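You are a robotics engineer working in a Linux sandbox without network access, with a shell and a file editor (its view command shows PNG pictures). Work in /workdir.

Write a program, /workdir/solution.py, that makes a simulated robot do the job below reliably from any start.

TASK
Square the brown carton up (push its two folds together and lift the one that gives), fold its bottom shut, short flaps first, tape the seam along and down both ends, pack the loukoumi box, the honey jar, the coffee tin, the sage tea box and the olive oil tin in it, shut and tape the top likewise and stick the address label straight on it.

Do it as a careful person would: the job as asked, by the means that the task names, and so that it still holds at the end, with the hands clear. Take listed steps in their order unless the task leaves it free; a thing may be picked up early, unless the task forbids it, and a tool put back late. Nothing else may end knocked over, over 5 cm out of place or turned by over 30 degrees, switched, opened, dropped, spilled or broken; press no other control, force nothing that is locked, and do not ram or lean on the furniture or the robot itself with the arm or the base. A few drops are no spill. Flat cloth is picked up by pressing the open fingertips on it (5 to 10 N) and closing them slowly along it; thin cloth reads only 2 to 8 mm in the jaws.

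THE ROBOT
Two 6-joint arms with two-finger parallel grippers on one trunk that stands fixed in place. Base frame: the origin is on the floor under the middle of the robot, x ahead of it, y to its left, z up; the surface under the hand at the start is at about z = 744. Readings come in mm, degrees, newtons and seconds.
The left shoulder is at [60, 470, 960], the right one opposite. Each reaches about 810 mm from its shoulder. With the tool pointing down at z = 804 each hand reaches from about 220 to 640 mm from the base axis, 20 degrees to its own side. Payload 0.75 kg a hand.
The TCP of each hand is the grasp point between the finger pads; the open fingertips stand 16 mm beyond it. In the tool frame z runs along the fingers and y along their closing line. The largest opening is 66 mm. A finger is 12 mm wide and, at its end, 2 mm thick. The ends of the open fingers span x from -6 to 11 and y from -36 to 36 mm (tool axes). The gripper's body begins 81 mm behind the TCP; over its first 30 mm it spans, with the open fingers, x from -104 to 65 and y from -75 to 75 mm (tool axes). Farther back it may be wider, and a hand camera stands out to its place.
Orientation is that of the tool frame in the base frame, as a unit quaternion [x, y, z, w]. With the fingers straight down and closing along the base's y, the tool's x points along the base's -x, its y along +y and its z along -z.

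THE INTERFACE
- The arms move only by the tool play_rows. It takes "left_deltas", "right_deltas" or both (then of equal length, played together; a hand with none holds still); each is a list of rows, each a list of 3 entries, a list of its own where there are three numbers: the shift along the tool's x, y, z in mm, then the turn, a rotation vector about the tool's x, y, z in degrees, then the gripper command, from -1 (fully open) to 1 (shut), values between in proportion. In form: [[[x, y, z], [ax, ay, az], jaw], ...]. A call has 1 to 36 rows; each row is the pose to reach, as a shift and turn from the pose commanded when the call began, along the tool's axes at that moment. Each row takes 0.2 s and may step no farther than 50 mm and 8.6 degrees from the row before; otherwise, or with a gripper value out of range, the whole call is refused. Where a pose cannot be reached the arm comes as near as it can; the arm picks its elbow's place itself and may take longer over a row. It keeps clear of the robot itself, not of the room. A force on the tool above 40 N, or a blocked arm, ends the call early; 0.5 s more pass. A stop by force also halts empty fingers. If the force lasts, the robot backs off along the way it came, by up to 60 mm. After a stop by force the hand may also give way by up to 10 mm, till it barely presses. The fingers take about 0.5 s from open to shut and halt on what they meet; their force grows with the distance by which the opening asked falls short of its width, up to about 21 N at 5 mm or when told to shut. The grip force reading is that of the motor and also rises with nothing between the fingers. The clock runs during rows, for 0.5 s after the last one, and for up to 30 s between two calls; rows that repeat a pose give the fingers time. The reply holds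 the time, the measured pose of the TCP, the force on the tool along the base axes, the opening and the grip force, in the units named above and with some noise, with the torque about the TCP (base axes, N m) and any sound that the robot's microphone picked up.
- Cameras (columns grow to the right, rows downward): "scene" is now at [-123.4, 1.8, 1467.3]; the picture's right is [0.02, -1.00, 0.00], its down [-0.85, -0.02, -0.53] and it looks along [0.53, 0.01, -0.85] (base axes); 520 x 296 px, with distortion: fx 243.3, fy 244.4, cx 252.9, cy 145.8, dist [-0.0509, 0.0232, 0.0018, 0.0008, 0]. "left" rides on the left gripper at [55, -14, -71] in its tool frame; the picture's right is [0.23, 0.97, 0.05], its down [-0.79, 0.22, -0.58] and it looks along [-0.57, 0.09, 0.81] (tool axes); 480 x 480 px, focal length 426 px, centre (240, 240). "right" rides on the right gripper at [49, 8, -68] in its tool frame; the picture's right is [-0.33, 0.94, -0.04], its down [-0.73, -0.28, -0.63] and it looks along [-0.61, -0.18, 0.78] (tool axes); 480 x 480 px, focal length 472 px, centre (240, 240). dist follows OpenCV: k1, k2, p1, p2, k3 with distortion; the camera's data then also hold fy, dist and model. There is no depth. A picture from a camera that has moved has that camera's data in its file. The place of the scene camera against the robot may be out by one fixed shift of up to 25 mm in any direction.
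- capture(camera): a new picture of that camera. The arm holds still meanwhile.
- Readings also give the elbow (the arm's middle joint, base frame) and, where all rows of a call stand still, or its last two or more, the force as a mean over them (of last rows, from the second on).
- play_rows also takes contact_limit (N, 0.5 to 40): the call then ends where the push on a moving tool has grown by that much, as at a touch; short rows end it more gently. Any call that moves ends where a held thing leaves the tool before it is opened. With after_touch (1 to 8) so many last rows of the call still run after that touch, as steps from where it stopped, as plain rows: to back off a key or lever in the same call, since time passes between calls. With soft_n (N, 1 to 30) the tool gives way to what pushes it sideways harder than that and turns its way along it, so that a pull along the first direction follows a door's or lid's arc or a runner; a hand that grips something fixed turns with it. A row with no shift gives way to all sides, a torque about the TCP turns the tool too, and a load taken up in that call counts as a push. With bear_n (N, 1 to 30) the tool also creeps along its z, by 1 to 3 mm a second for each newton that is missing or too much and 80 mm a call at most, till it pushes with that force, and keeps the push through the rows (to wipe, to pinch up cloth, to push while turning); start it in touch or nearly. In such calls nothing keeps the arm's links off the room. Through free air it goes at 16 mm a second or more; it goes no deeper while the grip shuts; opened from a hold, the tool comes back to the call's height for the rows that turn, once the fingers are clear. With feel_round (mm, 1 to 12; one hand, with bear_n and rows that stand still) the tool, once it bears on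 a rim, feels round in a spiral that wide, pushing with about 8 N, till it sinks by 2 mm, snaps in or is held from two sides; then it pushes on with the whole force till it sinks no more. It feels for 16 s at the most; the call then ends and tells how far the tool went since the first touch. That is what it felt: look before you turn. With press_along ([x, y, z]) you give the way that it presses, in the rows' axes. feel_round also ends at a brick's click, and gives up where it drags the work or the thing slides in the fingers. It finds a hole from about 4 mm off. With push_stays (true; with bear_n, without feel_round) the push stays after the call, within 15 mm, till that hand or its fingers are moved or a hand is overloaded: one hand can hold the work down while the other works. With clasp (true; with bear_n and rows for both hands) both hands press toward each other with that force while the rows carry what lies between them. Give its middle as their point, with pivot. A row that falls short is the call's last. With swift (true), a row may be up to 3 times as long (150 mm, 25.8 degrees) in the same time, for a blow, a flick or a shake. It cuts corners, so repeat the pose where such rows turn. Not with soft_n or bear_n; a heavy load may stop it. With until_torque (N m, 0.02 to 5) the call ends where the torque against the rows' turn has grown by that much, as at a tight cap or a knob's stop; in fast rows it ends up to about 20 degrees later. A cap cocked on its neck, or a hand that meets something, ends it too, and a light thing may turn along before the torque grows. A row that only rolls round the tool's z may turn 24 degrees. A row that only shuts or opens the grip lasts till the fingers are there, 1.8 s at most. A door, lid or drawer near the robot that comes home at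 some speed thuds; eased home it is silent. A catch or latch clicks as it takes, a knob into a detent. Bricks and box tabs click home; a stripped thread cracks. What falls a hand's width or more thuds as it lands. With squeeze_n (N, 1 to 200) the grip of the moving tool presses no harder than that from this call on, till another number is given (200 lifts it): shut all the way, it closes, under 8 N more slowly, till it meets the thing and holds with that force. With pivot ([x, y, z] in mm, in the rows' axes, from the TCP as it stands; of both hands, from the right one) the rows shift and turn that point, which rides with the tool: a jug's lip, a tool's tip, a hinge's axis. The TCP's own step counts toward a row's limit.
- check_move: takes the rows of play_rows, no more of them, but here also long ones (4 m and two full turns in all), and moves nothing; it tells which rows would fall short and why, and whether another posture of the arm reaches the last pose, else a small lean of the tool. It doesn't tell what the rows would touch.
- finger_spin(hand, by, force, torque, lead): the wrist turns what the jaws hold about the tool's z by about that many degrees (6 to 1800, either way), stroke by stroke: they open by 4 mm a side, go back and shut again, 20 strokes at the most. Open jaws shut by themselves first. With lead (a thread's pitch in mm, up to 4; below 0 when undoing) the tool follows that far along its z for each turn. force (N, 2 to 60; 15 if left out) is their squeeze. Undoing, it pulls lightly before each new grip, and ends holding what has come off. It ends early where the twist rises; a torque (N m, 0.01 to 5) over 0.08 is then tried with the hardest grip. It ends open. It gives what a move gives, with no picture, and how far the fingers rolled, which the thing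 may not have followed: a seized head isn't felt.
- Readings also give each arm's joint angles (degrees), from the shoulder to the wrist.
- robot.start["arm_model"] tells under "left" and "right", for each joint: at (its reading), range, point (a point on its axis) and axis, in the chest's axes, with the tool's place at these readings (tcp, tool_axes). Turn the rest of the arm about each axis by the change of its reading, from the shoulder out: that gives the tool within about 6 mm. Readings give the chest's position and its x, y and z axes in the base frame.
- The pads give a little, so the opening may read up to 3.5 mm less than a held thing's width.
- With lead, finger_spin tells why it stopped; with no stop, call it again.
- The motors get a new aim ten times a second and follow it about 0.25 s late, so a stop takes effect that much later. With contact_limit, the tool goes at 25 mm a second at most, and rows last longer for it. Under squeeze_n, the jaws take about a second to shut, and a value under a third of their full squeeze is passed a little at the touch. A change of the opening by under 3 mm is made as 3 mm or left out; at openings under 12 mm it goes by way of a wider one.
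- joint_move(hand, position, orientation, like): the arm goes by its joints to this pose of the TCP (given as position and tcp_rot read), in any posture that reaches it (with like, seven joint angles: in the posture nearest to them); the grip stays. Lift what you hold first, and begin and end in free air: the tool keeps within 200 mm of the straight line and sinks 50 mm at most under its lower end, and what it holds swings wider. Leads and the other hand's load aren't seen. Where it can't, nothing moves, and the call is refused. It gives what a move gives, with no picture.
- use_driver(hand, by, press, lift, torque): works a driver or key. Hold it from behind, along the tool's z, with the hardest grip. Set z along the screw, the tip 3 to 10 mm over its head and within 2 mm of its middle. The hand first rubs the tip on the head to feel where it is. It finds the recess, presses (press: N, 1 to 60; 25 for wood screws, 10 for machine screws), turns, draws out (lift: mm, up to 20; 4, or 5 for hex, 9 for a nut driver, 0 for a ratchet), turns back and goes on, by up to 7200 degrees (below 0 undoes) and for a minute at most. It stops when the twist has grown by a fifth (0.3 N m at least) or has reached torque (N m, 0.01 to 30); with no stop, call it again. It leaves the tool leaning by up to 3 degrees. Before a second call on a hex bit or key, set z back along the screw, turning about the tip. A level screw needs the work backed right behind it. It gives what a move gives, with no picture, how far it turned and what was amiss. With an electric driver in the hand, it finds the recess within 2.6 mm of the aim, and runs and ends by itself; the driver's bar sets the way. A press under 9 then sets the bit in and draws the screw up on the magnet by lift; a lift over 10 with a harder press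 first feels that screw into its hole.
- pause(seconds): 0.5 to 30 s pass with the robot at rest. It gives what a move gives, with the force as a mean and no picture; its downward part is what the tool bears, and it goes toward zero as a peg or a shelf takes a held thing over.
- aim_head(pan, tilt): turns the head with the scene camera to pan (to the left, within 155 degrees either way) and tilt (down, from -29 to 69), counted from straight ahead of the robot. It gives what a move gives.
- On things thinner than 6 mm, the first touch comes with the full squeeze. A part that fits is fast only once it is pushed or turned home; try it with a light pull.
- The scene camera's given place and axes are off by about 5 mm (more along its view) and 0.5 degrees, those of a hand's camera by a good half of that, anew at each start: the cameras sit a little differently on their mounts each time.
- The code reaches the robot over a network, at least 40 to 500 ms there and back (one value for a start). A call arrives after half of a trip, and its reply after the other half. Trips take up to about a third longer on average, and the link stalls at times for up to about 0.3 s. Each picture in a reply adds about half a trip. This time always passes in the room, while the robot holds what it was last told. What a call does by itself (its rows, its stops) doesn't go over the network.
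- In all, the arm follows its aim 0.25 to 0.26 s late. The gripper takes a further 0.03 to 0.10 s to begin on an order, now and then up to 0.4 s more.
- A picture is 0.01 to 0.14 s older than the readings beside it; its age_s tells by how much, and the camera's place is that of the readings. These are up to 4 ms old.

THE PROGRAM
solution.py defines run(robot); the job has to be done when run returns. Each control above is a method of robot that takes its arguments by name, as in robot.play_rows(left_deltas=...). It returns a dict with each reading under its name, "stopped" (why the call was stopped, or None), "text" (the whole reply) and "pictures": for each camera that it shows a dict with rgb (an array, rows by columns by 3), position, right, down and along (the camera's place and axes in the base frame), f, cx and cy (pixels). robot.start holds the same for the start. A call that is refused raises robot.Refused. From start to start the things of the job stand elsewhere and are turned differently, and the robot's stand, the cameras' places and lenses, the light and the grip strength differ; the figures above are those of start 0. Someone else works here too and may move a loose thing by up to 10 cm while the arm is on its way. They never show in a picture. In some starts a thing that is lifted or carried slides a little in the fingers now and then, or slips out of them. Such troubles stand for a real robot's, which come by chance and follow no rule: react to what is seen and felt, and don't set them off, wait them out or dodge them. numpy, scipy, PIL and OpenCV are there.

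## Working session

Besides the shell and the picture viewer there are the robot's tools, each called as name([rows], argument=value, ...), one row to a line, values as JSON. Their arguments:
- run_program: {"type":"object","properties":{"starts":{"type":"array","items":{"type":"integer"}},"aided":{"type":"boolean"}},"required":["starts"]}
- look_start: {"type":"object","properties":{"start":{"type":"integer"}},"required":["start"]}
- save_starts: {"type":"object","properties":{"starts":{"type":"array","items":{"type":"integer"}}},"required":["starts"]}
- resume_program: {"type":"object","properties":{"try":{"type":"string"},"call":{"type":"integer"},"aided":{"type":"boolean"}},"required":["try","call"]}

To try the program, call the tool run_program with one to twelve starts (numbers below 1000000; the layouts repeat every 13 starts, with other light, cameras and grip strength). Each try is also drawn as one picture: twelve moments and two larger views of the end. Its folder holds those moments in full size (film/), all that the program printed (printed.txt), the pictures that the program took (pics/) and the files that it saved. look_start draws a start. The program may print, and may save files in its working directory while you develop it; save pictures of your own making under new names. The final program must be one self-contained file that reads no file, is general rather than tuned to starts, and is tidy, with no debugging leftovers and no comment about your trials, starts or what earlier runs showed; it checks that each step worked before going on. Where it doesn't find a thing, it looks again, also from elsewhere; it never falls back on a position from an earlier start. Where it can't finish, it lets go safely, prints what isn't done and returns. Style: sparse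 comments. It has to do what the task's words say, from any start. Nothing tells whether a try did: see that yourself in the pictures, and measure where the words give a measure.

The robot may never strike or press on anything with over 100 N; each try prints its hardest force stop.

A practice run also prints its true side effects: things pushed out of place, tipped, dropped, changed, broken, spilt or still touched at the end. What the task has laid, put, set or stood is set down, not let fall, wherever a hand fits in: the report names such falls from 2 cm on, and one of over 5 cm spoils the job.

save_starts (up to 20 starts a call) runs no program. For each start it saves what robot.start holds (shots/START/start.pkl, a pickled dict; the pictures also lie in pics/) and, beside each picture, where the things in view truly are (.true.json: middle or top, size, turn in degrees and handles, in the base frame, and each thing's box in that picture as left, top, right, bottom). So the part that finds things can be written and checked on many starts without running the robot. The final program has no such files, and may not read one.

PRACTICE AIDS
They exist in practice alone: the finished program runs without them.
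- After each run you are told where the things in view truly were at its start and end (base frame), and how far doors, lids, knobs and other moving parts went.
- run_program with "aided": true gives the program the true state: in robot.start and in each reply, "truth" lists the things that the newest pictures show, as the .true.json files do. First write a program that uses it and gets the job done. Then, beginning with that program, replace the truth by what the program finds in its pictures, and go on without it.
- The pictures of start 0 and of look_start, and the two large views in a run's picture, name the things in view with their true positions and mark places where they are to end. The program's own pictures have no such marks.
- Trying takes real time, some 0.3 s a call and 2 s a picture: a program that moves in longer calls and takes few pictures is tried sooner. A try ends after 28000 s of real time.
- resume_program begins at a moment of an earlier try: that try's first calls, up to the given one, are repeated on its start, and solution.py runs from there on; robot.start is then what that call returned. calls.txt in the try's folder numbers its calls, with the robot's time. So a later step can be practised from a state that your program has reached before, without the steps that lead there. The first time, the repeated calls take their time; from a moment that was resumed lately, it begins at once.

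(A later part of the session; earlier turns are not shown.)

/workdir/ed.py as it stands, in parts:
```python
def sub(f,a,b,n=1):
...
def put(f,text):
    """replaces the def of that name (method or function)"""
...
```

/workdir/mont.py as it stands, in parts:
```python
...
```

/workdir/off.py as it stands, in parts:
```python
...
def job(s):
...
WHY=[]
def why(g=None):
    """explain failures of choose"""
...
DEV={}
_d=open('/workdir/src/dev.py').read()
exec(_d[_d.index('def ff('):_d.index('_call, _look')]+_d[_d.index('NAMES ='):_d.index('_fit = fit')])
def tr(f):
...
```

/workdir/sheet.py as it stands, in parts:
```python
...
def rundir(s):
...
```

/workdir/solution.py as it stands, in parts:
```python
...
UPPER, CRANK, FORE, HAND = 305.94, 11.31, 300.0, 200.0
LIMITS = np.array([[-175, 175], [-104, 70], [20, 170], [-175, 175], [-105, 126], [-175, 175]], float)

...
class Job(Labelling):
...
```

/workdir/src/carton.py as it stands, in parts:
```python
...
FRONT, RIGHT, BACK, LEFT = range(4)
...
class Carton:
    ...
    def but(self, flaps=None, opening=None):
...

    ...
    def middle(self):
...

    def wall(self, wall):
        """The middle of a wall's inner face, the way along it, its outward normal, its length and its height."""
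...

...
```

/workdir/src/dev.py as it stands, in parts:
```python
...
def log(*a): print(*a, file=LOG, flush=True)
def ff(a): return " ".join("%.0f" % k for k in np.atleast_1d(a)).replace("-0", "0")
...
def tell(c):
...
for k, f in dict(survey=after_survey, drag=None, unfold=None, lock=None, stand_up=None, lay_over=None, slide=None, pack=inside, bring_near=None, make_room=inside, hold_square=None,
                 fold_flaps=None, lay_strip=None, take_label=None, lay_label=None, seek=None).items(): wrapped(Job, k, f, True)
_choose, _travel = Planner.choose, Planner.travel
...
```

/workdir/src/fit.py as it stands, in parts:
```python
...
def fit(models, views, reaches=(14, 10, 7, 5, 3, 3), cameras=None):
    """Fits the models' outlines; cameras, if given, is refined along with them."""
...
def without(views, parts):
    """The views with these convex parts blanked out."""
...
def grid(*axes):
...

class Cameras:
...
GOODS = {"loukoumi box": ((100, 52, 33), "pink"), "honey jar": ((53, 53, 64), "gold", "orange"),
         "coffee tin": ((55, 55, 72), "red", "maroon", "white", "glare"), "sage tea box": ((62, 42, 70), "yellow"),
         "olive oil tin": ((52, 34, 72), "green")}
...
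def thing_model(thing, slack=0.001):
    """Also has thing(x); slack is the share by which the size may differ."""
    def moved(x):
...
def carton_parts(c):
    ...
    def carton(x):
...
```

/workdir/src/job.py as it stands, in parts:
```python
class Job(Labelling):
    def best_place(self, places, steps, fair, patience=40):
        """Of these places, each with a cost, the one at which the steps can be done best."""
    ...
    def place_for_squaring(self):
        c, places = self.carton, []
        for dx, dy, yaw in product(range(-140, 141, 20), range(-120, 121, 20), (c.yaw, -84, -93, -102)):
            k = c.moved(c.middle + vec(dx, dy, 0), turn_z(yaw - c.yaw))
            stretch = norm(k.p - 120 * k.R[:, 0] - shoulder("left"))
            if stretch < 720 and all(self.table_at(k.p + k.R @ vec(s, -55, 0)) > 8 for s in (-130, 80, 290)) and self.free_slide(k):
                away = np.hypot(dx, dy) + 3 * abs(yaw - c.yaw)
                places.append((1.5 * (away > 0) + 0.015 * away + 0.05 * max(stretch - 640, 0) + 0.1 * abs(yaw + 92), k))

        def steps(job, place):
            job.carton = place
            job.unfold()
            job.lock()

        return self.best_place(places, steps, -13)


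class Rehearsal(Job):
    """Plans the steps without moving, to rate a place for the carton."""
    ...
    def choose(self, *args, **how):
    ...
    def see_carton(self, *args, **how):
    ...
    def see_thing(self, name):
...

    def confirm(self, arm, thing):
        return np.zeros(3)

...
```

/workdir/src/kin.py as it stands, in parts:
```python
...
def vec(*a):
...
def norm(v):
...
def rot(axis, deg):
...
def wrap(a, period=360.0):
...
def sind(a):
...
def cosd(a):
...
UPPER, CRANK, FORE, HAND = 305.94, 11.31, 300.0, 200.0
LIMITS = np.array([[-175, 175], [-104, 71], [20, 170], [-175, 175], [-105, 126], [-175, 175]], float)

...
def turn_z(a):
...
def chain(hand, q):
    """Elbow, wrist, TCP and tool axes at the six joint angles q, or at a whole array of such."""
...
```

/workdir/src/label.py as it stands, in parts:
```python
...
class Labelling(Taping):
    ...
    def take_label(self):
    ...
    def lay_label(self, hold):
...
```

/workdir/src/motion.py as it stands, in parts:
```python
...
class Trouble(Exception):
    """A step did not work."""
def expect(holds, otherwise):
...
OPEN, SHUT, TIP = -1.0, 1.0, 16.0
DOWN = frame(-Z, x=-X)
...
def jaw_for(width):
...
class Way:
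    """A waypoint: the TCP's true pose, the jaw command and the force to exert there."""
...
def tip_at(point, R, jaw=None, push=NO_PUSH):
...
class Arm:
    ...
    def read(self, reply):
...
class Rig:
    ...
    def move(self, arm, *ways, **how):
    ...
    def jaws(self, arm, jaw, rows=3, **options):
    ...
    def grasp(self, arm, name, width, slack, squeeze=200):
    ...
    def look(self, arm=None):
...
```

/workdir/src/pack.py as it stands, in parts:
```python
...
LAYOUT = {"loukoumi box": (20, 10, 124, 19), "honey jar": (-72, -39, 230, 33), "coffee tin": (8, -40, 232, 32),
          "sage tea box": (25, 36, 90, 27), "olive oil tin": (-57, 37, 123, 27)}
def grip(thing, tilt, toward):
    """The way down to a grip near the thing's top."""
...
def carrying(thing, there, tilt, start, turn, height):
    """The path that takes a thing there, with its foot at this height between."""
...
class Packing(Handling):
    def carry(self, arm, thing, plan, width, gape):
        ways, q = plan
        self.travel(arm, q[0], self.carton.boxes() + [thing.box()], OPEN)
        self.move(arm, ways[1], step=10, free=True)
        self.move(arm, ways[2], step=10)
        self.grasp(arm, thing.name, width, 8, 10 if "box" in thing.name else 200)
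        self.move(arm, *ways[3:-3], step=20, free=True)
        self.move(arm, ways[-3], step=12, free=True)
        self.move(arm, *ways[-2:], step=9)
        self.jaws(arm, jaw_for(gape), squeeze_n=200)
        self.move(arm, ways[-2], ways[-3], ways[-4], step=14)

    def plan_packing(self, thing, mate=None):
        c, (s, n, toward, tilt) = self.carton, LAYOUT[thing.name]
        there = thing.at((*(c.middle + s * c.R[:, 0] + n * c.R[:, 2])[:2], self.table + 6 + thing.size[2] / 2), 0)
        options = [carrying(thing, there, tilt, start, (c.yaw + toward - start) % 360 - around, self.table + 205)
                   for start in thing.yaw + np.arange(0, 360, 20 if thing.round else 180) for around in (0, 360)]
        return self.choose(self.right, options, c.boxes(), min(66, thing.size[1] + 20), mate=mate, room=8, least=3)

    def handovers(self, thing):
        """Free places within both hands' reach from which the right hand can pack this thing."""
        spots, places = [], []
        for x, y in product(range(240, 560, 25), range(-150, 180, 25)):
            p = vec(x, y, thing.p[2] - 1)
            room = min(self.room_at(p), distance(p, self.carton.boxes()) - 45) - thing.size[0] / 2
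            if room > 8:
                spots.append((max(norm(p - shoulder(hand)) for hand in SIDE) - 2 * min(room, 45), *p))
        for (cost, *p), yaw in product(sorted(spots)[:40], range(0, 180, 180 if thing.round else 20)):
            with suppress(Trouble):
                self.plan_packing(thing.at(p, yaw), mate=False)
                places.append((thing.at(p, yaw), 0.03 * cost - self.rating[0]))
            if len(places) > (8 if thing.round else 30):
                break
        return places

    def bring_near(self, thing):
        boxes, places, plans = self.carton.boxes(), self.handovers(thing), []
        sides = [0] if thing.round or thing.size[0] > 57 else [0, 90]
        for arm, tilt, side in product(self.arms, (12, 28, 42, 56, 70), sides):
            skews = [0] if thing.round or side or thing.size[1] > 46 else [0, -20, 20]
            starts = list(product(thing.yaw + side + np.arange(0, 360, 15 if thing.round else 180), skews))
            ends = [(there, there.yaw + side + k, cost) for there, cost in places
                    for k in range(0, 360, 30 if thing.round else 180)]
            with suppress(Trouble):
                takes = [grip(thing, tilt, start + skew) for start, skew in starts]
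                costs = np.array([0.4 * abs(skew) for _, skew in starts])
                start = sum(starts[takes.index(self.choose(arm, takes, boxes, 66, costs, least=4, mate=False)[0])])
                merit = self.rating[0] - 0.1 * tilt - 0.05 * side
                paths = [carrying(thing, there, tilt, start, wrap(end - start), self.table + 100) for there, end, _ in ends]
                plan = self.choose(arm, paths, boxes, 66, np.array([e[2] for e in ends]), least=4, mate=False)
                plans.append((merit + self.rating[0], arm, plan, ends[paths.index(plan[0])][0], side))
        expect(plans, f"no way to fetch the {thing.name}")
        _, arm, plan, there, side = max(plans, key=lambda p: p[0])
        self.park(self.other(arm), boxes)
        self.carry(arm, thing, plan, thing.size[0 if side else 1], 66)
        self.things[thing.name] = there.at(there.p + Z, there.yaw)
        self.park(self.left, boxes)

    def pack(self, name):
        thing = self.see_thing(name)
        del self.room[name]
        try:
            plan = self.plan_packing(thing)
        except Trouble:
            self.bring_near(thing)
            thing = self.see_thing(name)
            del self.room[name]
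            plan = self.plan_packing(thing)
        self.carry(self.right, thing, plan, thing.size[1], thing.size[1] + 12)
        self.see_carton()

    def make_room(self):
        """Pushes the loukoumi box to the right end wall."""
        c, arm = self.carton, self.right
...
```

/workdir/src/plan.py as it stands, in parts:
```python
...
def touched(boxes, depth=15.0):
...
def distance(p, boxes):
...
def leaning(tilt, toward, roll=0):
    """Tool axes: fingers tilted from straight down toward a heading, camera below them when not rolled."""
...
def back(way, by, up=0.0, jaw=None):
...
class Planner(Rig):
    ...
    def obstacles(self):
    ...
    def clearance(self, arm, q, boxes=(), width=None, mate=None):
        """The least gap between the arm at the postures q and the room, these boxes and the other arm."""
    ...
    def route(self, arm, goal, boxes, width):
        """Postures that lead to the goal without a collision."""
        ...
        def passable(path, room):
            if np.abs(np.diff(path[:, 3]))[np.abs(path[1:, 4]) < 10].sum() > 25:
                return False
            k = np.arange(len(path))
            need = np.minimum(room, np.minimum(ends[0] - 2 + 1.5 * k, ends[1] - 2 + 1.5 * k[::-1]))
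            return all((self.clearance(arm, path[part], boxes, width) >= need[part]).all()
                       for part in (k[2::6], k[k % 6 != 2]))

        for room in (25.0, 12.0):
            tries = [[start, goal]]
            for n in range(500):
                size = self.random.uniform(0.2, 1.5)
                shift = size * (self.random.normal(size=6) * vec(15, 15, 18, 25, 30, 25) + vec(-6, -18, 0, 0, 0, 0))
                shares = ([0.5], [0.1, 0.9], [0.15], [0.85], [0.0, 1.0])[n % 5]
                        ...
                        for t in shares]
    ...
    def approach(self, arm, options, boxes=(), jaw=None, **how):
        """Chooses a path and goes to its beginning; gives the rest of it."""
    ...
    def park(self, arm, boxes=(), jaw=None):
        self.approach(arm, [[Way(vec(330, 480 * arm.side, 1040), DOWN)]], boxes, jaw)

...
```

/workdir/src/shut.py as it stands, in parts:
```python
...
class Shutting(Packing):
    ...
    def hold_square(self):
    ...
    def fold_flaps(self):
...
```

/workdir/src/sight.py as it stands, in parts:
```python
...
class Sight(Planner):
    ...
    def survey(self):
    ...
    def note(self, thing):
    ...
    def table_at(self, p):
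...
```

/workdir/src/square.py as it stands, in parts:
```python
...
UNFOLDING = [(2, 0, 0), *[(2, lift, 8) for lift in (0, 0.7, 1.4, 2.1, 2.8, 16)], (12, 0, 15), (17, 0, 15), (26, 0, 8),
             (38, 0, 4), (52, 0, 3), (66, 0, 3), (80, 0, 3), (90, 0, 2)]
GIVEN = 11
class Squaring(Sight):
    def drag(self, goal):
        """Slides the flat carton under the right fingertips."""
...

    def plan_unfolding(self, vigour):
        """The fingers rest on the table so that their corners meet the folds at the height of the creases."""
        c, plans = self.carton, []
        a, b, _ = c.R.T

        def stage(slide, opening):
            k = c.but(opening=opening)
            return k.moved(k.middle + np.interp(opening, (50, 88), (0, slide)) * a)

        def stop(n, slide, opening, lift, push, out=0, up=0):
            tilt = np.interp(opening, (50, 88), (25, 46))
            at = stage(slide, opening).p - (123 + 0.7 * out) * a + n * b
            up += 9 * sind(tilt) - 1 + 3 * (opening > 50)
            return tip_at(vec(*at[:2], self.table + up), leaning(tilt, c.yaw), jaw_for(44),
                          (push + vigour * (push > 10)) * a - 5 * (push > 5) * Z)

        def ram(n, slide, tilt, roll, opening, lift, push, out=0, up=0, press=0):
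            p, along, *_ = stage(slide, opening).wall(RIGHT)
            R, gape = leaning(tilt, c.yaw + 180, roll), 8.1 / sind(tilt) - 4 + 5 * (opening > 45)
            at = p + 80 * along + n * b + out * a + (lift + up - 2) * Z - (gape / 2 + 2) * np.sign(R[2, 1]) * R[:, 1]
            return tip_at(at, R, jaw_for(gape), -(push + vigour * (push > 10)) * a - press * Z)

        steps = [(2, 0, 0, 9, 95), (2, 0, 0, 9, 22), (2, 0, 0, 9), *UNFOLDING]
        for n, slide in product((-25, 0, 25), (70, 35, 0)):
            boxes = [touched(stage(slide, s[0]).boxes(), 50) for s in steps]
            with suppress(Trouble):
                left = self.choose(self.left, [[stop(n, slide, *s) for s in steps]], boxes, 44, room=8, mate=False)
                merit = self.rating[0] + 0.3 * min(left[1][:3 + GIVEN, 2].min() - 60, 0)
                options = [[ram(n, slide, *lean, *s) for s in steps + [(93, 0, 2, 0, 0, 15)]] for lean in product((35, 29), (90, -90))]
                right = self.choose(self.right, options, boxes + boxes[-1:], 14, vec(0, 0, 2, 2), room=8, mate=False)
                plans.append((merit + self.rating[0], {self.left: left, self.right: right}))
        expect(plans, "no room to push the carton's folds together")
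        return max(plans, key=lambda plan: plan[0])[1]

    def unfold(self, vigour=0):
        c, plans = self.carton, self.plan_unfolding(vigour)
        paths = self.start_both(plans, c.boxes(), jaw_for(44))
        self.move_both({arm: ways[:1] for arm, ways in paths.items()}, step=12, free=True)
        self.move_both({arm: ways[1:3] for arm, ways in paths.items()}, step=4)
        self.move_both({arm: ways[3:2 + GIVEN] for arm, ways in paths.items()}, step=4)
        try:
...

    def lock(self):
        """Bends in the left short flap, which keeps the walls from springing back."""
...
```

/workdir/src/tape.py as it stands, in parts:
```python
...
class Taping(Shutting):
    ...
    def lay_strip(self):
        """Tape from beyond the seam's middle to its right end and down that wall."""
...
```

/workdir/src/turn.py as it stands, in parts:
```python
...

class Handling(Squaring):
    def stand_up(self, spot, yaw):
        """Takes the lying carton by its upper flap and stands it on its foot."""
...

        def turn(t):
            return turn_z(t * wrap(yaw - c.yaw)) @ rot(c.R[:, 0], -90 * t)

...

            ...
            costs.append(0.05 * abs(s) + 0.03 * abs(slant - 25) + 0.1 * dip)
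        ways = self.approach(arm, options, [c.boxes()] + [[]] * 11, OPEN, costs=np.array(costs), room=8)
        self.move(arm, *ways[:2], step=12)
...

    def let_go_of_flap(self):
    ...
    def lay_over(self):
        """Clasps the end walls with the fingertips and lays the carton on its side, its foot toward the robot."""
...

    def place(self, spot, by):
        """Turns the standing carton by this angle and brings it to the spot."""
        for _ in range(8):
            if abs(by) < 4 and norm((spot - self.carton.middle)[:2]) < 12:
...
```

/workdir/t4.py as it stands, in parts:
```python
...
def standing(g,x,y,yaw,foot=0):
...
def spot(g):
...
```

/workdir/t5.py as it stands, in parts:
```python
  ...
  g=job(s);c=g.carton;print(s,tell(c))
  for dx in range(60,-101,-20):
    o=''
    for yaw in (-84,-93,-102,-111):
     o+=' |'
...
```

```bash
cd /workdir && python3 - <<'E'
from ed import *
sub('kin','[-104, 71]','[-104, 70]')
put('square','''
    def plan_unfolding(self, vigour):
        """The fingers rest on the table so that their corners meet the folds at the height of the creases."""
        c, plans = self.carton, []
        a, b, _ = c.R.T

        def stage(slide, opening):
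            k = c.but(opening=opening)
            return k.moved(k.middle + np.interp(opening, (50, 88), (0, slide)) * a)

        def stop(n, slide, lean, rise, opening, lift, push, out=0, up=0):
            tilt, rise = np.interp(opening, (50, 88), (25 + lean / 12, 46)), np.interp(opening, (50, 80), (0, rise))
            at = stage(slide, opening).p - (123 + 0.7 * out - rise * cosd(opening) / sind(opening)) * a + n * b
            up += 9 * sind(tilt) - 1 + 3 * (opening > 50) + rise
            return tip_at(vec(*at[:2], self.table + up), rot(a, lean) @ leaning(tilt, c.yaw), jaw_for(2),
                          (push + vigour * (push > 10)) * a - 5 * (push > 5) * Z)

        def ram(n, slide, tilt, roll, skew, opening, lift, push, out=0, up=0, press=0):
            p, along, *_ = stage(slide, opening).wall(RIGHT)
            R, gape = leaning(tilt, c.yaw + 180 + skew, roll), 8.1 / sind(tilt) - 4 + 5 * (opening > 45)
            at = p + 80 * along + n * b + (out + 8 * abs(sind(skew))) * a + (lift + up - 2) * Z
            return tip_at(at - (gape / 2 + 2) * np.sign(R[2, 1]) * R[:, 1], R, jaw_for(gape),
                          -(push + vigour * (push > 10)) * a - press * Z)

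        steps = [(2, 0, 0, 9, 95), (2, 0, 0, 9, 22), (2, 0, 0, 9), *UNFOLDING]
        stops, rams = grid((0, 12, 24), (0, 60)), grid((35, 29), (90, -90), (0, -18, 18, -35, 35))
        for n, slide in product((-30, 0, 30), (50, 0)):
            boxes = [touched(stage(slide, s[0]).boxes(), 50) for s in steps]
            with suppress(Trouble):
                left = self.choose(self.left, [[stop(n, slide, *kind, *s) for s in steps] for kind in stops], boxes, 2,
                                   stops @ [0.05, 0.02], room=8, mate=False)
                merit = self.rating[0] + 0.3 * min(left[1][:3 + GIVEN, 2].min() - 60, 0)
                options = [[ram(n, slide, *kind, *s) for s in steps + [(93, 0, 2, 0, 0, 15)]] for kind in rams]
                right = self.choose(self.right, options, boxes + boxes[-1:], 14, np.abs(rams - [35, 0, 0]) @ [0.3, 0, 0.1],
                                    room=8, mate=False)
                plans.append((merit + self.rating[0], {self.left: left, self.right: right}))
        expect(plans, "no room to push the carton's folds together")
        return max(plans, key=lambda plan: plan[0])[1]
''')
sub('square','c.boxes(), jaw_for(44))','c.boxes(), jaw_for(16))')
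sub('job','stretch < 720','stretch < 740')
sub('job','0.05 * max(stretch - 640, 0)','0.05 * max(stretch - 660, 0)')
E
sed -i 's/>=720/>=740/; s/range(60,-101,-20)/range(60,-91,-30)/;s/(-84,-93,-102,-111)/(-84,-93,-102)/' t5.py; time (python3 t5.py 9 10 > /tmp/a.txt & python3 t5.py 7 8; wait); cat /tmp/a.txt
```

```text
7 (369 -279 751) y-94 t0 o2 H[0 0 0 0]
  60  |   O   O   O   O   O |   O   O  Fu   O   S |   O   O   O   S   S
  30  |   O   O   O   O   O |   O   O   u   O   O |   O   O   u   O   S
   0  |   O   O   O   O   O |   O   O  --   O   O |   O   O   6   O   O
 -30  |   O   O   O   O   O |   O   O  --   O   O |   O   O   7   O   O
 -60  |   T   T   T   T   T |   O   O  --   O   O |   O   O F--   O   O
 -90  |   T   T   T   T   T |   T   T   T   T   T |   T   T F--   O   O
8 (451 -263 737) y-87 t0 o2 H[0 0 0 0]
  60  |   O   O   O   S   S |   O   O   S   S   S |   O   S   S   S   S
  30  |   O   O   O   O   S |   O   O   O   S   S |   O   O   S   S   S
   0  |   O   u  12  17  22 |   O   u   u   u   S |   O   u   u   S   S
 -30  |  14  16  13  16  28 |   u   u   u   u   u |   O   u   u  27   S
 -60  |   O  --  --  --   u |  15  19  11   u   u |   u   u   u   u  16
 -90  |   O  --  --   u   u |  --  --  --  --  -- |   u  20   9   8   O
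9 (371 -228 738) y-124 t0 o2 H[0 0 0 0]
  60  |   O  Fu  Fu   O   O |  17   u  Fu   O   O |  14   9 F19   O   O
  30  |   u  -- F--   O   O |   u  13 F10   O   O |  13  12 F12   O   O
   0  |   u  --  --   O   O |   u  15 F14   O   O |   u   u F14   O   O
 -30  |   u  -- F-- F--   O |   u  --  --   O   O |   u  13   9   O   O
 -60  |  Fu F-- F-- F--   O |   u  --  --   O   O |  Fu F-- F-- F--   O
 -90  |   T   T   T   T   T | F-- F-- F-- F--   O |  Fu F-- F-- F-- F--
10 (491 -225 751) y-95 t0 o2 H[0 0 0 0]
  60  |   O   O   O   O   S |   O   O   O   S   S |   O   S   S   S   S
  30  |   O   O   O   O   S |   O   u   u   O   S |   O   O   O   S   S
   0  |   O  15   u   O   O |   O   u   u   O   S |   O   u   O   S   S
 -30  |   O  13  15   O   O |   O  17  16   O   O |   O   u  Fu   O   S
 -60  |   O  11  14   u   O |   O   6   6   O   O |   T   T   T   T   T
 -90  |   O   O  --  --   T |   T   T   T   T   T |   T   T   T   T   T
real	1m16.003s
user	2m5.768s
sys	0m1.322s
```

```bash
cd /workdir && python3 - <<'E'
from ed import *
sub('job','''        return self.best_place(places, steps, -13)
''','''        return self.best_place(places, steps, -11)

    def at_best_spot(self, steps, near=(390, -160), patience=4):
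        """Does the steps at the spot for the standing carton where they go best."""
        spots = []
        for x, y in product(range(340, 541, 25), range(-100, -301, -25)):
            p = vec(x, y, self.table + 30)
            room, edge = distance(p, sum(self.room.values(), [])), self.table_at(p)
            if edge > 95:
                spots.append((0.05 * norm(p[:2] - near) + 0.3 * max(180 - room, 0) + 0.15 * max(145 - edge, 0), p))
        steps(self, self.best_place(spots, steps, 0, patience))

    def square_up(self):
        goal = self.place_for_squaring()
        for _ in range(3):
            if norm(goal.middle - self.carton.middle) > 7 or abs(goal.yaw - self.carton.yaw) > 2.5:
                self.drag(goal)
        self.unfold()
        self.lock()

    def shut_bottom(self, spot):
        self.stand_up(spot)
        self.hold_square()
        self.let_go_of_flap()
        self.fold_flaps()
        self.lay_strip()

    def finish_bottom(self, spot):
        self.place(spot, 180)
        self.lay_strip()
        self.lay_over()

    def fill(self, spot):
        self.stand_up(spot)
        self.let_go_of_flap()
        for name in GOODS:
            self.pack(name)
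            if name == "loukoumi box":
                self.make_room()

    def shut_top(self, spot):
        self.place(spot)
        self.fold_flaps()
        self.lay_strip()

    def finish_top(self, spot):
        self.place(spot, 180)
        self.lay_strip()

    def address(self, spot):
        self.place(spot)
        self.lay_label(self.take_label())
''')
sub('turn','def stand_up(self, spot, yaw):','def stand_up(self, spot):')
sub('turn','wrap(yaw - c.yaw)','wrap(FACING - c.yaw)')
sub('turn','class Handling','FACING = -92.0\n\n\nclass Handling')
sub('turn','''        ways = self.approach(arm, options, [c.boxes()] + [[]] * 11''','''        self.park(self.left, c.boxes())
        ways = self.approach(arm, options, [c.boxes()] + [[]] * 11''')
sub('turn','''    def place(self, spot, by):
        """Turns the standing carton by this angle and brings it to the spot."""
''','''    def place(self, spot, by=0):
        """Brings the standing carton to the spot, facing the robot, and turns it round on the way by this angle."""
        by += FACING - self.carton.yaw
''')
s=open('src/dev.py').read()
s=s.replace("fold_flaps=None,","fold_flaps=None, square_up=None, shut_bottom=None, finish_bottom=None, fill=None, shut_top=None, finish_top=None, address=None,")
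open('src/dev.py','w').write(s)
E
cat > e1.py <<'E'
PH=[lambda g:g.square_up()]+[lambda g,k=k:g.at_best_spot(*k) for k in ((Job.shut_bottom,),(Job.finish_bottom,(390,-160),2),(Job.fill,(420,-230),1),(Job.shut_top,),(Job.finish_top,(390,-160),2))]+[lambda g:g.at_best_spot(Job.address,g.carton.middle[:2])]
def main(robot):
    g=Job(robot);g.survey()
    for f in PH: f(g)
    return g
E
./mk e1.py && time python3 dry.py 4 && grep -e == -e TROUBLE /tmp/dry4/log.txt | tr '\n' ' '
```

```text
4 == 304 end 56s
== 0 survey  0s == 4 square_up  0s == 4 unfold  2s == 12 lock  3s == 15 shut_bottom 390 -175 763 6s == 15 stand_up 390 -175 763 6s == 21 hold_square  7s == 25 fold_flaps  7s == 41 lay_strip  8s == 60 finish_bottom 390 -150 763 18s == 60 slide 390 -150 763 180 18s == 65 slide 390 -150 763 120 20s == 69 slide 390 -150 763 90 21s == 73 slide 390 -150 763 30 23s == 77 lay_strip  23s == 96 lay_over  24s == 100 fill 415 -225 763 27s == 100 stand_up 415 -225 763 27s == 110 pack loukoumi box 28s == 110 bring_near  28s == 131 make_room  29s == 134 pack honey jar 29s == 134 bring_near  29s == 154 pack coffee tin 30s == 154 bring_near  30s == 174 pack sage tea box 31s == 174 bring_near  31s == 194 pack olive oil tin 31s == 194 bring_near  31s == 214 shut_top 390 -175 763 36s == 214 slide 390 -175 763 0 36s == 217 fold_flaps  36s == 234 lay_strip  37s == 254 finish_top 390 -175 763 48s == 254 slide 390 -175 763 180 48s == 259 slide 390 -175 763 130 49s == 263 slide 390 -175 763 90 51s == 267 slide 390 -175 763 40 52s == 270 lay_strip  53s == 289 address 390 -175 763 55s == 289 take_label  55s == 294 lay_label  55s == 304 end 56s 
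real	0m56.141s
user	0m56.162s
sys	0m0.132s
```

```bash
cd /workdir && time ./par dry.py | cut -c1-220
```

```text
0 FAIL run > main > <lambda> > at_best_spot > new > fill > new > stand_up > approach > dev_travel > travel > route sol.Trouble: no free way for the right arm
1 FAIL run > main > <lambda> > at_best_spot > new > shut_bottom > new > stand_up > approach > dev_travel > travel > route sol.Trouble: no free way for the right arm
2 FAIL run > main > <lambda> > at_best_spot > best_place > <lambda> > <genexpr> sol.Trouble: there is no room to work on the carton
3 == 295 end 64s
4 == 304 end 52s
5 FAIL run > main > <lambda> > at_best_spot > best_place > <lambda> > <genexpr> sol.Trouble: there is no room to work on the carton
6 == 301 end 74s
7 == 293 end 70s
8 FAIL run > main > <lambda> > at_best_spot > best_place > <lambda> > <genexpr> sol.Trouble: there is no room to work on the carton
9 == 309 end 54s
10 FAIL run > main > <lambda> > at_best_spot > new > shut_bottom > new > stand_up > approach > dev_travel > travel > route sol.Trouble: no free way for the right arm
11 FAIL run > main > <lambda> > at_best_spot > new > shut_bottom > new > stand_up > approach > dev_travel > travel > route sol.Trouble: no free way for the right arm
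12 FAIL run > main > <lambda> > at_best_spot > best_place > <lambda> > <genexpr> sol.Trouble: there is no room to work on the carton
real	5m22.067s
user	8m55.443s
sys	0m0.490s
```

```bash
cd /workdir && cat >> off.py <<'E'
def state(d,n=None):
    d=f'/tmp/dry{d}' if isinstance(d,int) else rundir(d);S=pickle.load(open(d+'/states.pkl','rb'));g=Job.__new__(Job);v,DEV['off']=pickle.loads(S[max(S) if n is None else n]);vars(g).update(v);return g
E
python3 - <<'E'
s=open('/workdir/src/dev.py').read()
s=s.replace("square_up=None,","square_up=None, at_best_spot=None,")
open('/workdir/src/dev.py','w').write(s)
E
for s in 2 5 8 12; do grep == /tmp/dry$s/log.txt | tail -2 | tr '\n' ' '; echo; done; for s in 0 1 10 11; do grep -e ' r p' -e 'chose r' /tmp/dry$s/log.txt | tail -2 | sed -E 's/ +/ /g; s/e \[.*q/q/'; done
```

```text
== 80 lay_strip  46s == 100 lay_over  46s 
== 82 lay_strip  26s == 101 lay_over  27s 
== 80 lay_strip  29s == 99 lay_over  30s 
== 80 lay_strip  29s == 99 lay_over  30s 
100 r p [ 450. -331. 907.] q [ -9. 35. 111. 82. 90. 16.] F [ 0. -0. -1.] w 24.0
 chose r 42 of 144 score -6.5 gap 7.4 tilt 60 toward 88 [-1. 33. 85. 63. 76. 65.]
19 r p [ 460. -320. 993.] q [ 10. 4. 103. 26. 60. 18.] F [ 0. -0. -0.] w 17.707589250981243
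 chose r 39 of 144 score -6.3 gap 14.6 tilt 50 toward 88 [ 12. 13. 95. -127. -68. 84.]
19 r p [ 390. -363. 994.] q [ -1. -10. 122. 41. 60. 7.] F [-0. 1. -0.] w 15.121919044530893
 chose r 90 of 144 score -7.2 gap 16.1 tilt 60 toward 88 [ 6. 28. 79. 62. 75. 80.]
19 r p [ 424. -364. 992.] q [ -0. 2. 108. 34. 70. -12.] F [-1. -0. -0.] w 15.121919044530893
 chose r 43 of 144 score -6.6 gap 10.3 tilt 60 toward 88 [ 9. 28. 79. 63. 72. 80.]
```

```bash
cd /workdir && cat > t6.py <<'E'
from t4 import *
class R2(Rehearsal):
    def __init__(s,g): vars(s).update(vars(g),merit=0,ratings={})
    def travel(s,arm,goal,boxes=(),jaw=None,pace=1.):
        try: s.route(arm,goal,boxes,66)
        except Trouble: print(ff(arm.aim_q),'->',ff(goal),ff(chain(arm.name,goal)[2]),'|',ff(s.clearance(arm,np.linspace(arm.aim_q,goal,14),boxes,66)),ff(s.clearance(arm,goal,[],66)))
        Rehearsal.travel(s,arm,goal,boxes,jaw)
for s in (0,1,10,11):
    g=state(s);sp=[l for l in open(f'/tmp/dry{s}/log.txt') if 'stand_up' in l and '==' in l][-1].split()[3:6];print(tell(g.carton));R2(g).stand_up(vec(*sp))
why()
for s in (2,5,8,12):
    g=state(s);r=R2(g);r.lay_over();print(s,tell(r.carton))
    for sp in ((415,-225,0),(465,-225,0),(390,-175,0)):
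        k=Rehearsal(r,r.carton)
        try: k.fill(vec(*sp));print('ok')
        except Trouble as e: print('  ',e,[n[:3] for n in GOODS if n not in k.room],WHY[-1])
E
python3 t6.py
```

```text
(440 -150 830) y-92 t0 o90 H[0 0 0 0]
-9 35 111 81 90 18 -> 33 18 158 155 87 -89 306 -208 926 | 40 16 -1 -5 -7 -10 -10 -8 -14 -14 -12 -2 7 7 36
(453 -157 816) y-91 t0 o81 H[0 0 0 36]
9 5 103 29 60 16 -> 40 24 160 -9 -94 -91 311 -220 909 | 74 52 20 -2 -5 -8 -14 -14 -14 -12 -14 -9 1 16 18
(452 -194 827) y-93 t0 o81 H[0 0 0 36]
0 -10 122 38 60 3 -> 23 20 159 146 89 -89 318 -239 922 | 73 41 23 18 17 13 6 0 2 0 0 0 3 16 35
(461 -191 823) y-93 t0 o81 H[0 0 0 36]
-1 3 108 37 71 -12 -> 15 13 159 137 78 -74 328 -258 921 | 76 47 30 26 25 23 17 11 2 -5 -9 -8 -1 10 61
2 (440 -150 831) y-92 t0 o90 H[0 0 0 0]
   no way to fetch the loukoumi box ['lou'] ('r', '1', -29, 2, 56)
   no way to fetch the loukoumi box ['lou'] ('r', 'tabl', -29, 2, 52)
   no way to fetch the loukoumi box ['lou'] ('r', 'tabl', -29, 2, 52)
5 (415 -150 822) y-92 t0 o90 H[0 0 0 0]
   no way to fetch the loukoumi box ['lou'] ('r', 'lim', -18, 2, 1)
   no way to fetch the loukoumi box ['lou'] ('r', 'lim', -18, 2, 1)
   no way to fetch the loukoumi box ['lou'] ('r', 'lim', -18, 2, 1)
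8 (390 -175 814) y-92 t0 o90 H[0 0 0 0]Traceback (most recent call last):
  File "<string>", line 88, in pack
  File "<string>", line 43, in plan_packing
  File "<string>", line 105, in choose
  File "/workdir/off.py", line 57, in new
    try: return old(s,arm,options,boxes,width,*a,**k)
                ~~~^^^^^^^^^^^^^^^^^^^^^^^^^^^^^^^^^^
  File "<string>", line 119, in choose
off.Trouble: no room for the right hand (-inf mm)

During handling of the above exception, another exception occurred:

Traceback (most recent call last):
  File "/workdir/off.py", line 57, in new
    try: return old(s,arm,options,boxes,width,*a,**k)
                ~~~^^^^^^^^^^^^^^^^^^^^^^^^^^^^^^^^^^
  File "<string>", line 92, in choose
  File "<string>", line 11, in expect
off.Trouble: no place for the left hand

During handling of the above exception, another exception occurred:

Traceback (most recent call last):
  File "/workdir/t6.py", line 15, in <module>
    try: k.fill(vec(*sp));print('ok')
         ~~~~~~^^^^^^^^^^
  File "<string>", line 77, in fill
  File "<string>", line 90, in pack
  File "<string>", line 75, in bring_near
  File "<string>", line 105, in choose
  File "/workdir/off.py", line 59, in new
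    p,R=np.array([[w.p for w in o] for o in options]),np.array([[w.R for w in o] for o in options]);q=postures(arm.name,p-arm.trim[6:9],R);q=q.reshape(-1,*q.shape[2:])
                                                                                                                        ~^~~~~~~~~~~~~~
ValueError: operands could not be broadcast together with shapes (0,) (3,) 
```

```bash
cd /workdir && python3 - <<'E'
from ed import *
sub('plan','for room in (25.0, 12.0):','for room in (25.0, 12.0, 6.0):')
s=open('off.py').read()
s=s.replace("        except Trouble as e:\n            p,R=","        except Trouble as e:\n            if not options: raise\n            p,R=");open('off.py','w').write(s)
s=open('t6.py').read()
s=s[:s.index('why()')]+'''
for s in (2,5,8,12):
    g=state(s);r=R2(g);r.lay_over()
    for sp in ((415,-225,0),(465,-250,0),(415,-275,0)):
        k=Rehearsal(r,r.carton);k.stand_up(vec(*sp));t=k.things['loukoumi box'];del k.room[t.name];H=k.handovers(t);o=''
        for tilt in (12,28,42,56,70):
            why();o+=' | '+tr(lambda:k.choose(k.left,[grip(t,tilt,t.yaw+a) for a in (0,180)],k.carton.boxes(),66,least=4,mate=False));Planner.choose=OLD
        print(s,ff(t.p[:2]),ff(t.yaw),len(H),H and (ff(H[0][0].p[:2]),sorted({h.yaw for h,_ in H})),o if sp[0]>450 else '')
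'''
open('t6.py','w').write(s.replace('class R2','OLD=Planner.choose\nclass R2'))
E
python3 t6.py
```

```text
(440 -150 830) y-92 t0 o90 H[0 0 0 0]
(453 -157 816) y-91 t0 o81 H[0 0 0 36]
(452 -194 827) y-93 t0 o81 H[0 0 0 36]
(461 -191 823) y-93 t0 o81 H[0 0 0 36]
2 455 98 67 0 [] 
2 455 98 67 0 []  | l addr -5 2 24 | l addr 0 1 12 | l addr -10 2 41 | l addr -14 2 35 | l tabl -21 2 52
2 455 98 67 0 [] 
5 431 88 -8 31 ('415 25', [0, 20, 40, 60, 80, 100, 120]) 
5 431 88 -8 31 ('365 0', [0, 20, 40, 60, 80, 100, 120, 140, 160])  | l oliv 0 2 23 | l oliv -3 2 25 | l hone -12 2 52 | l hone -15 1 52 | l hone -33 2 50
5 431 88 -8 31 ('390 0', [0, 20, 40, 60, 80, 100, 120, 140, 160]) 
8 338 89 -1 0 [] 
8 338 89 -1 0 []  | ok | ok | ok | l plat -27 2 51 | l plat -30 1 51
8 338 89 -1 0 [] 
12 328 170 43 0 [] 
12 328 170 43 0 []  | ok | ok | ok | l sage -4 2 49 | l plat -30 2 54
12 328 170 43 0 [] 
```

```bash
cd /workdir && cat > t6.py <<'E'
from t4 import *
def best(g,arm,opts,boxes,w):
    try: g.choose(arm,opts,boxes,w,least=-50,room=30,mate=False);return '%3.0f'%g.rating[1]
    except Trouble: return ' --'
for s in range(13):
    g=job(s);g.carton=c=standing(g,415,-225,-92,90).but(opening=88);t=g.things['loukoumi box'];del g.room[t.name];o=''
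    for offs,leans,sl in (((0,),(0,),0),((0,),(0,),1),((0,12,-12),(0,),1),((0,25,-25),(0,),1),((0,),(0,12,-12),1),((0,12,-12),(0,12,-12),1)):
        O=[]
        for tilt,a,of,le,k in product((0,12,28,42),(0,180),offs,leans,range(sl+1)):
            w=grip(t,tilt,t.yaw+a)[-1];u=turn_z(t.yaw)[:,0];w=Way(w.p+of*u,rot(u,le)@w.R);O.append([back(w,k*h,(1-k)*h) for h in (75,35,0)])
        o+=' '+best(g,g.left,O,c.boxes(),66)
    o+=' | put'
    for name,(S,n,toward,tilt) in LAYOUT.items():
        t=g.things[name];o+='  '
        for V in ([(0,0,0)],product((-8,-4,0,4,8),(-8,-4,0,4,8),(-4,0,4) if 'lou' in name else (0,))):
            O=[grip(t.at((*(c.middle+S*c.R[:,0]+(n+dn)*c.R[:,2])[:2],g.table+6+t.size[2]/2),0),tilt+dt,c.yaw+toward+dw) for dt,dw,dn in V]
            o+=best(g,g.right,[[back(k[0],0,h) for h in (90,45)]+k for k in O],c.boxes(),min(66,t.size[1]+20))
    print('%2d'%s,o,'|',*[ff(g.things[n].size[g.things[n].round:])+',' for n in GOODS])
E
python3 t6.py
```

```text
 0   31  31  31  31  31  31 | put    5  7    8  9    8 12   13 13   14 17 | 100 53 34, 49 63, 57 76, 63 43 70, 54 35 76,
 1   15  15  19  25  23  24 | put    0  5    8  9    8 12   13 14   10 16 | 102 54 35, 53 64, 51 68, 63 43 71, 49 32 68,
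 2   -5  -5   4   5   4  11 | put   -0  6    8  9    8 12    9  9   11 17 | 94 50 32, 57 67, 52 70, 58 39 66, 49 33 69,
 3   16  16  24  29  21  24 | put    7  7    8  9    8 12   14 14   14 17 | 104 55 35, 54 60, 57 75, 65 44 72, 53 36 73,
 4    8   8  13  15  13  19 | put    4  7    8  9    8 12   14 14   14 17 | 102 53 34, 54 67, 58 77, 63 43 71, 56 36 75,
 5    0   0   3   6   6  10 | put    3  7    8  9    8 12   10 10   14 17 | 95 50 32, 56 67, 56 75, 60 40 67, 54 35 74,
 6   40  40  36  40  40  36 | put    4  6    8  9    8 12    9  9   10 15 | 94 49 31, 54 62, 52 63, 58 39 65, 51 33 67,
 7   -7  -7  -7   0   4  -2 | put    4  7    8  9    8 12   13 13   14 17 | 104 54 35, 50 64, 59 77, 64 44 71, 55 37 78,
 8   33  33  33  33  33  33 | put   -1  6    8  9    8 12    9 12   13 17 | 101 52 35, 49 66, 53 71, 62 43 71, 51 34 70,
 9   25  25  31  32  25  31 | put    4  7    8  9    8 12   15 16    9 15 | 106 55 37, 54 67, 50 67, 66 45 74, 49 32 67,
10   39  39  37  39  39  37 | put    1  5    8  9    8 12   16 17   14 17 | 108 57 36, 54 60, 56 75, 67 46 75, 54 35 73,
11   41  41  41  41  41  41 | put   -0  6    8  9    8 12   13 13   14 17 | 100 53 33, 50 66, 56 77, 62 41 70, 54 35 74,
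12   30  30  31  40  33  31 | put    2  6    8  9    8 12   15 15   11 17 | 103 54 35, 52 64, 52 69, 64 44 72, 50 33 69,
```

```bash
cd /workdir && python3 - <<'E'
from ed import *
put('pack','''
    def carry(self, arm, thing, plan, width, gape):
        ways, q = plan
        self.travel(arm, q[0], self.carton.boxes() + [thing.box()], OPEN)
        off = self.confirm(arm, thing)
        take = [Way(w.p + off, w.R) for w in ways[:4]]
        self.move(arm, take[1], step=10, free=True)
        self.move(arm, take[2], step=10)
        self.grasp(arm, thing.name, width, 8, 10 if "box" in thing.name else 200)
        self.move(arm, take[3], *ways[4:-3], step=20, free=True)
        self.move(arm, ways[-3], step=12, free=True)
        self.move(arm, *ways[-2:], step=9)
        self.jaws(arm, jaw_for(gape), squeeze_n=200)
        self.move(arm, ways[-2], ways[-3], ways[-4], step=14)

    def berth(self, thing):
        """The thing at its place in the carton, and the hand's heading and tilt there."""
        c, (s, n, toward, tilt) = self.carton, LAYOUT[thing.name]
        changes = grid((-4, 0, 4), (-8, -4, 0, 4, 8), (-8, -4, 0, 4, 8))
        floor = vec(*c.middle[:2], self.table + 6 + thing.size[2] / 2)
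        kinds = [(thing.at(floor + c.R @ vec(s, 0, n + a), 0), c.yaw + toward + b, tilt + d) for a, b, d in changes]
        options = [[back(grip(there, tilt, toward)[2], 0, up) for up in range(160, -1, -32)] for there, toward, tilt in kinds]
        ways, _ = self.choose(self.right, options, c.boxes(), min(66, thing.size[1] + 20), np.abs(changes) @ [0.4, 0.1, 0.1],
                              room=8, least=-4, mate=False)
        return kinds[options.index(ways)]
''')
put('pack','''
    def plan_packing(self, thing, there, toward, tilt):
        options = [carrying(thing, there, tilt, start, (toward - start) % 360 - around, self.table + 205)
                   for start in thing.yaw + np.arange(0, 360, 20 if thing.round else 180) for around in (0, 360)]
        return self.choose(self.right, options, [self.carton.boxes()] * 9 + [[]] * 4, 66, mate=False, room=8, least=3)
''')
sub('pack','def handovers(self, thing):','def handovers(self, thing, berth):')
sub('pack','self.plan_packing(thing.at(p, yaw), mate=False)','self.plan_packing(thing.at(p, yaw), *berth)')
sub('pack','''    def bring_near(self, thing):
        boxes, places, plans = self.carton.boxes(), self.handovers(thing), []''','''    def draw_out(self, thing):
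        """Takes a hemmed-in thing by one end and draws it along the table into the open."""
        arm, boxes, box = self.left, self.carton.boxes(), thing.box()
        rim = box.p + (grid((-1, -.5, 0, .5, 1), (-1, 0, 1), [0]) * box.half) @ box.R.T
        rim, u = np.vstack([rim, rim + 50 * Z]), box.R[:, 0]

        def room(shift):
            gaps = [distance(rim + t * shift, self.obstacles() + boxes).min() for t in np.linspace(0, 1, 6)]
            return min(gaps[-1], self.table_at(box.p + shift) - 30) * (min(gaps) >= min(gaps[0] - 1, 8))

        shift = max((far * turn_z(a)[:, 0] for a in range(0, 360, 15) for far in (20, 35, 50)), key=room)
        kinds, options = grid((0, 15, 30), (0, 180), (-.7, -.4, .4, .7), (0, -12, 12)), []
        for tilt, turn, end, lean in kinds:
            way = grip(thing, tilt, thing.yaw + turn)[2]
            options.append([Way(way.p + end * box.half[0] * u + t * shift + up * Z, rot(u, lean) @ way.R)
                            for t, up in ((0, 75), (0, 50), (0, 25), (0, 0), (1, 2), (1, 75))])
        ways, q = self.choose(arm, options, boxes, 66, np.abs(kinds) @ [0.02, 0, 3, 0.25], room=8, least=0, mate=False)
        self.park(self.right, boxes)
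        self.travel(arm, q[0], boxes + [box], OPEN)
        self.move(arm, ways[2], step=10, free=True)
        self.move(arm, ways[3], step=8)
        self.grasp(arm, thing.name, thing.size[1], 8, 6)
        self.move(arm, ways[4], step=6)
        self.jaws(arm, OPEN, squeeze_n=200)
        self.move(arm, ways[5])
        self.things[thing.name] = thing.at(thing.p + shift, thing.yaw)
        self.confirm(arm, self.things[thing.name], 99)

    def bring_near(self, thing, berth):
        boxes, places, plans = self.carton.boxes(), self.handovers(thing, berth), []
        expect(places, f"no place from which to pack the {thing.name}")''')
sub('pack','''        expect(plans, f"no way to fetch the {thing.name}")
''','''        if not plans:
            expect(not thing.round, f"no way to fetch the {thing.name}")
            return self.draw_out(thing)
''')
put('pack','''
    def pack(self, name):
        for _ in range(4):
            thing = self.see_thing(name)
            del self.room[name]
            berth, plan = self.berth(thing), None
            with suppress(Trouble):
                plan = self.plan_packing(thing, *berth)
            if plan:
                self.park(self.left, self.carton.boxes())
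                self.carry(self.right, thing, plan, thing.size[1], thing.size[1] + 12)
                return self.see_carton()
            self.bring_near(thing, berth)
        raise Trouble(f"no way to pack the {name}")
''')
sub('pack','''        self.things[thing.name] = there.at(there.p + Z, there.yaw)
        self.park(self.left, boxes)''','''        self.note(there.at(there.p + Z, there.yaw))
        self.park(self.left, boxes)''')
put('sight','''
    def confirm(self, arm, thing, slack=12):
        """By how much the thing lies off its noted place, as the hand above it sees it."""
        model = thing_model(thing)
        model.spread[:3] = 6
        fit([model], without([self.look(arm)], carton_parts(self.carton)), (14, 10, 6, 4, 3))
        seen = self.things[thing.name] = model.thing(model.x)
        expect(model.match > 0.3 or model.tries < 15, f"the {thing.name} is no longer there")
        expect(norm(seen.p - thing.p) < slack and abs(seen.yaw - thing.yaw) < slack, f"the {thing.name} has moved")
        return seen.p - thing.p
''')
sub('job','def confirm(self, arm, thing):','def confirm(self, *args):')
sub('plan','''        self.approach(arm, [[Way(vec(330, 480 * arm.side, 1040), DOWN)]], boxes, jaw)''','''        home = Way(vec(330, 480 * arm.side, 1040), DOWN)
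        if norm(arm.aim.p - home.p) > 1:
            self.approach(arm, [[home]], boxes, jaw)''')
E
./mk e1.py; time (python3 dry.py 0 1 2 5 7 > /tmp/a.txt & python3 dry.py 8 10 11 12; wait); cat /tmp/a.txt
```

```text
8 == 293 end 61s
10 FAIL run > main > <lambda> > new > at_best_spot > new > fill > new > stand_up > approach > dev_travel > travel > route sol.Trouble: no free way for the right arm
11 FAIL run > main > <lambda> > new > at_best_spot > new > fill > new > stand_up > approach > dev_travel > travel > route sol.Trouble: no free way for the right arm
12 FAIL run > main > <lambda> > new > at_best_spot > new > fill > new > stand_up > approach > dev_travel > travel > route sol.Trouble: no free way for the right arm
0 == 305 end 65s
1 == 307 end 67s
2 FAIL run > main > <lambda> > new > at_best_spot > best_place > <lambda> > <genexpr> sol.Trouble: there is no room to work on the carton
5 == 303 end 59s
7 == 291 end 73s
real	5m43.201s
user	9m5.360s
sys	0m0.511s
```

```bash
cd /workdir && cat > t6.py <<'E'
from t4 import *
class R2(Rehearsal):
    def __init__(s,g): vars(s).update(vars(g),merit=0,ratings={})
    def travel(s,arm,goal,boxes=(),jaw=None,pace=1.):
        try: s.route(arm,goal,boxes,66)
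        except Trouble: print(ff(arm.aim_q),'->',ff(goal),ff(chain(arm.name,goal)[2]),'|',ff(s.clearance(arm,np.linspace(arm.aim_q,goal,14),boxes,66)),ff(s.clearance(arm,goal,[],66)))
        Rehearsal.travel(s,arm,goal,boxes,jaw)
for s in (10,11,12):
    g=state(s);sp=[l for l in open(f'/tmp/dry{s}/log.txt') if 'stand_up' in l and '==' in l][-1].split()[3:6];print(tell(g.carton));R2(g).stand_up(vec(*sp))
why();g=state(2);print(tell(g.carton))
for sp in ((415,-225,0),(465,-225,0),(465,-275,0)):
    k=Rehearsal(g,g.carton)
    try: k.fill(vec(*sp));print('ok')
    except Trouble as e: print('  ',e,[n[:3] for n in GOODS if n not in k.room],WHY[-1])
E
python3 t6.py
```

```text
(465 -150 828) y-92 t0 o90 H[0 0 0 0]
-9 38 104 82 90 22 -> 43 19 157 -5 -86 -90 322 -202 924 | 40 15 5 5 -15 -22 -20 -10 -5 -17 -16 -7 -8 16 32
(465 -125 824) y-92 t0 o90 H[0 0 0 0]
-5 39 105 85 88 36 -> 49 22 153 1 -85 -90 321 -175 917 | 21 11 7 8 -12 -20 -20 -6 -2 -13 -13 -8 -7 16 29
(465 -125 821) y-92 t0 o90 H[0 0 0 0]
-5 39 105 84 88 6 -> 48 22 153 0 -85 -90 323 -177 917 | 39 13 2 3 -14 -21 -18 -10 -7 -15 -17 -5 -8 16 25
(440 -150 831) y-92 t0 o90 H[0 0 0 0]
   no room for the left hand (-3 mm) ['lou', 'hon', 'cof', 'sag'] ('l', 'feed', -3, 3, 9)
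   no room for the left hand (-3 mm) ['lou', 'hon', 'cof', 'sag'] ('l', 'feed', -3, 3, 15)
   no room for the left hand (-3 mm) ['lou', 'hon', 'cof', 'sag'] ('l', 'feed', -3, 3, 9)
```

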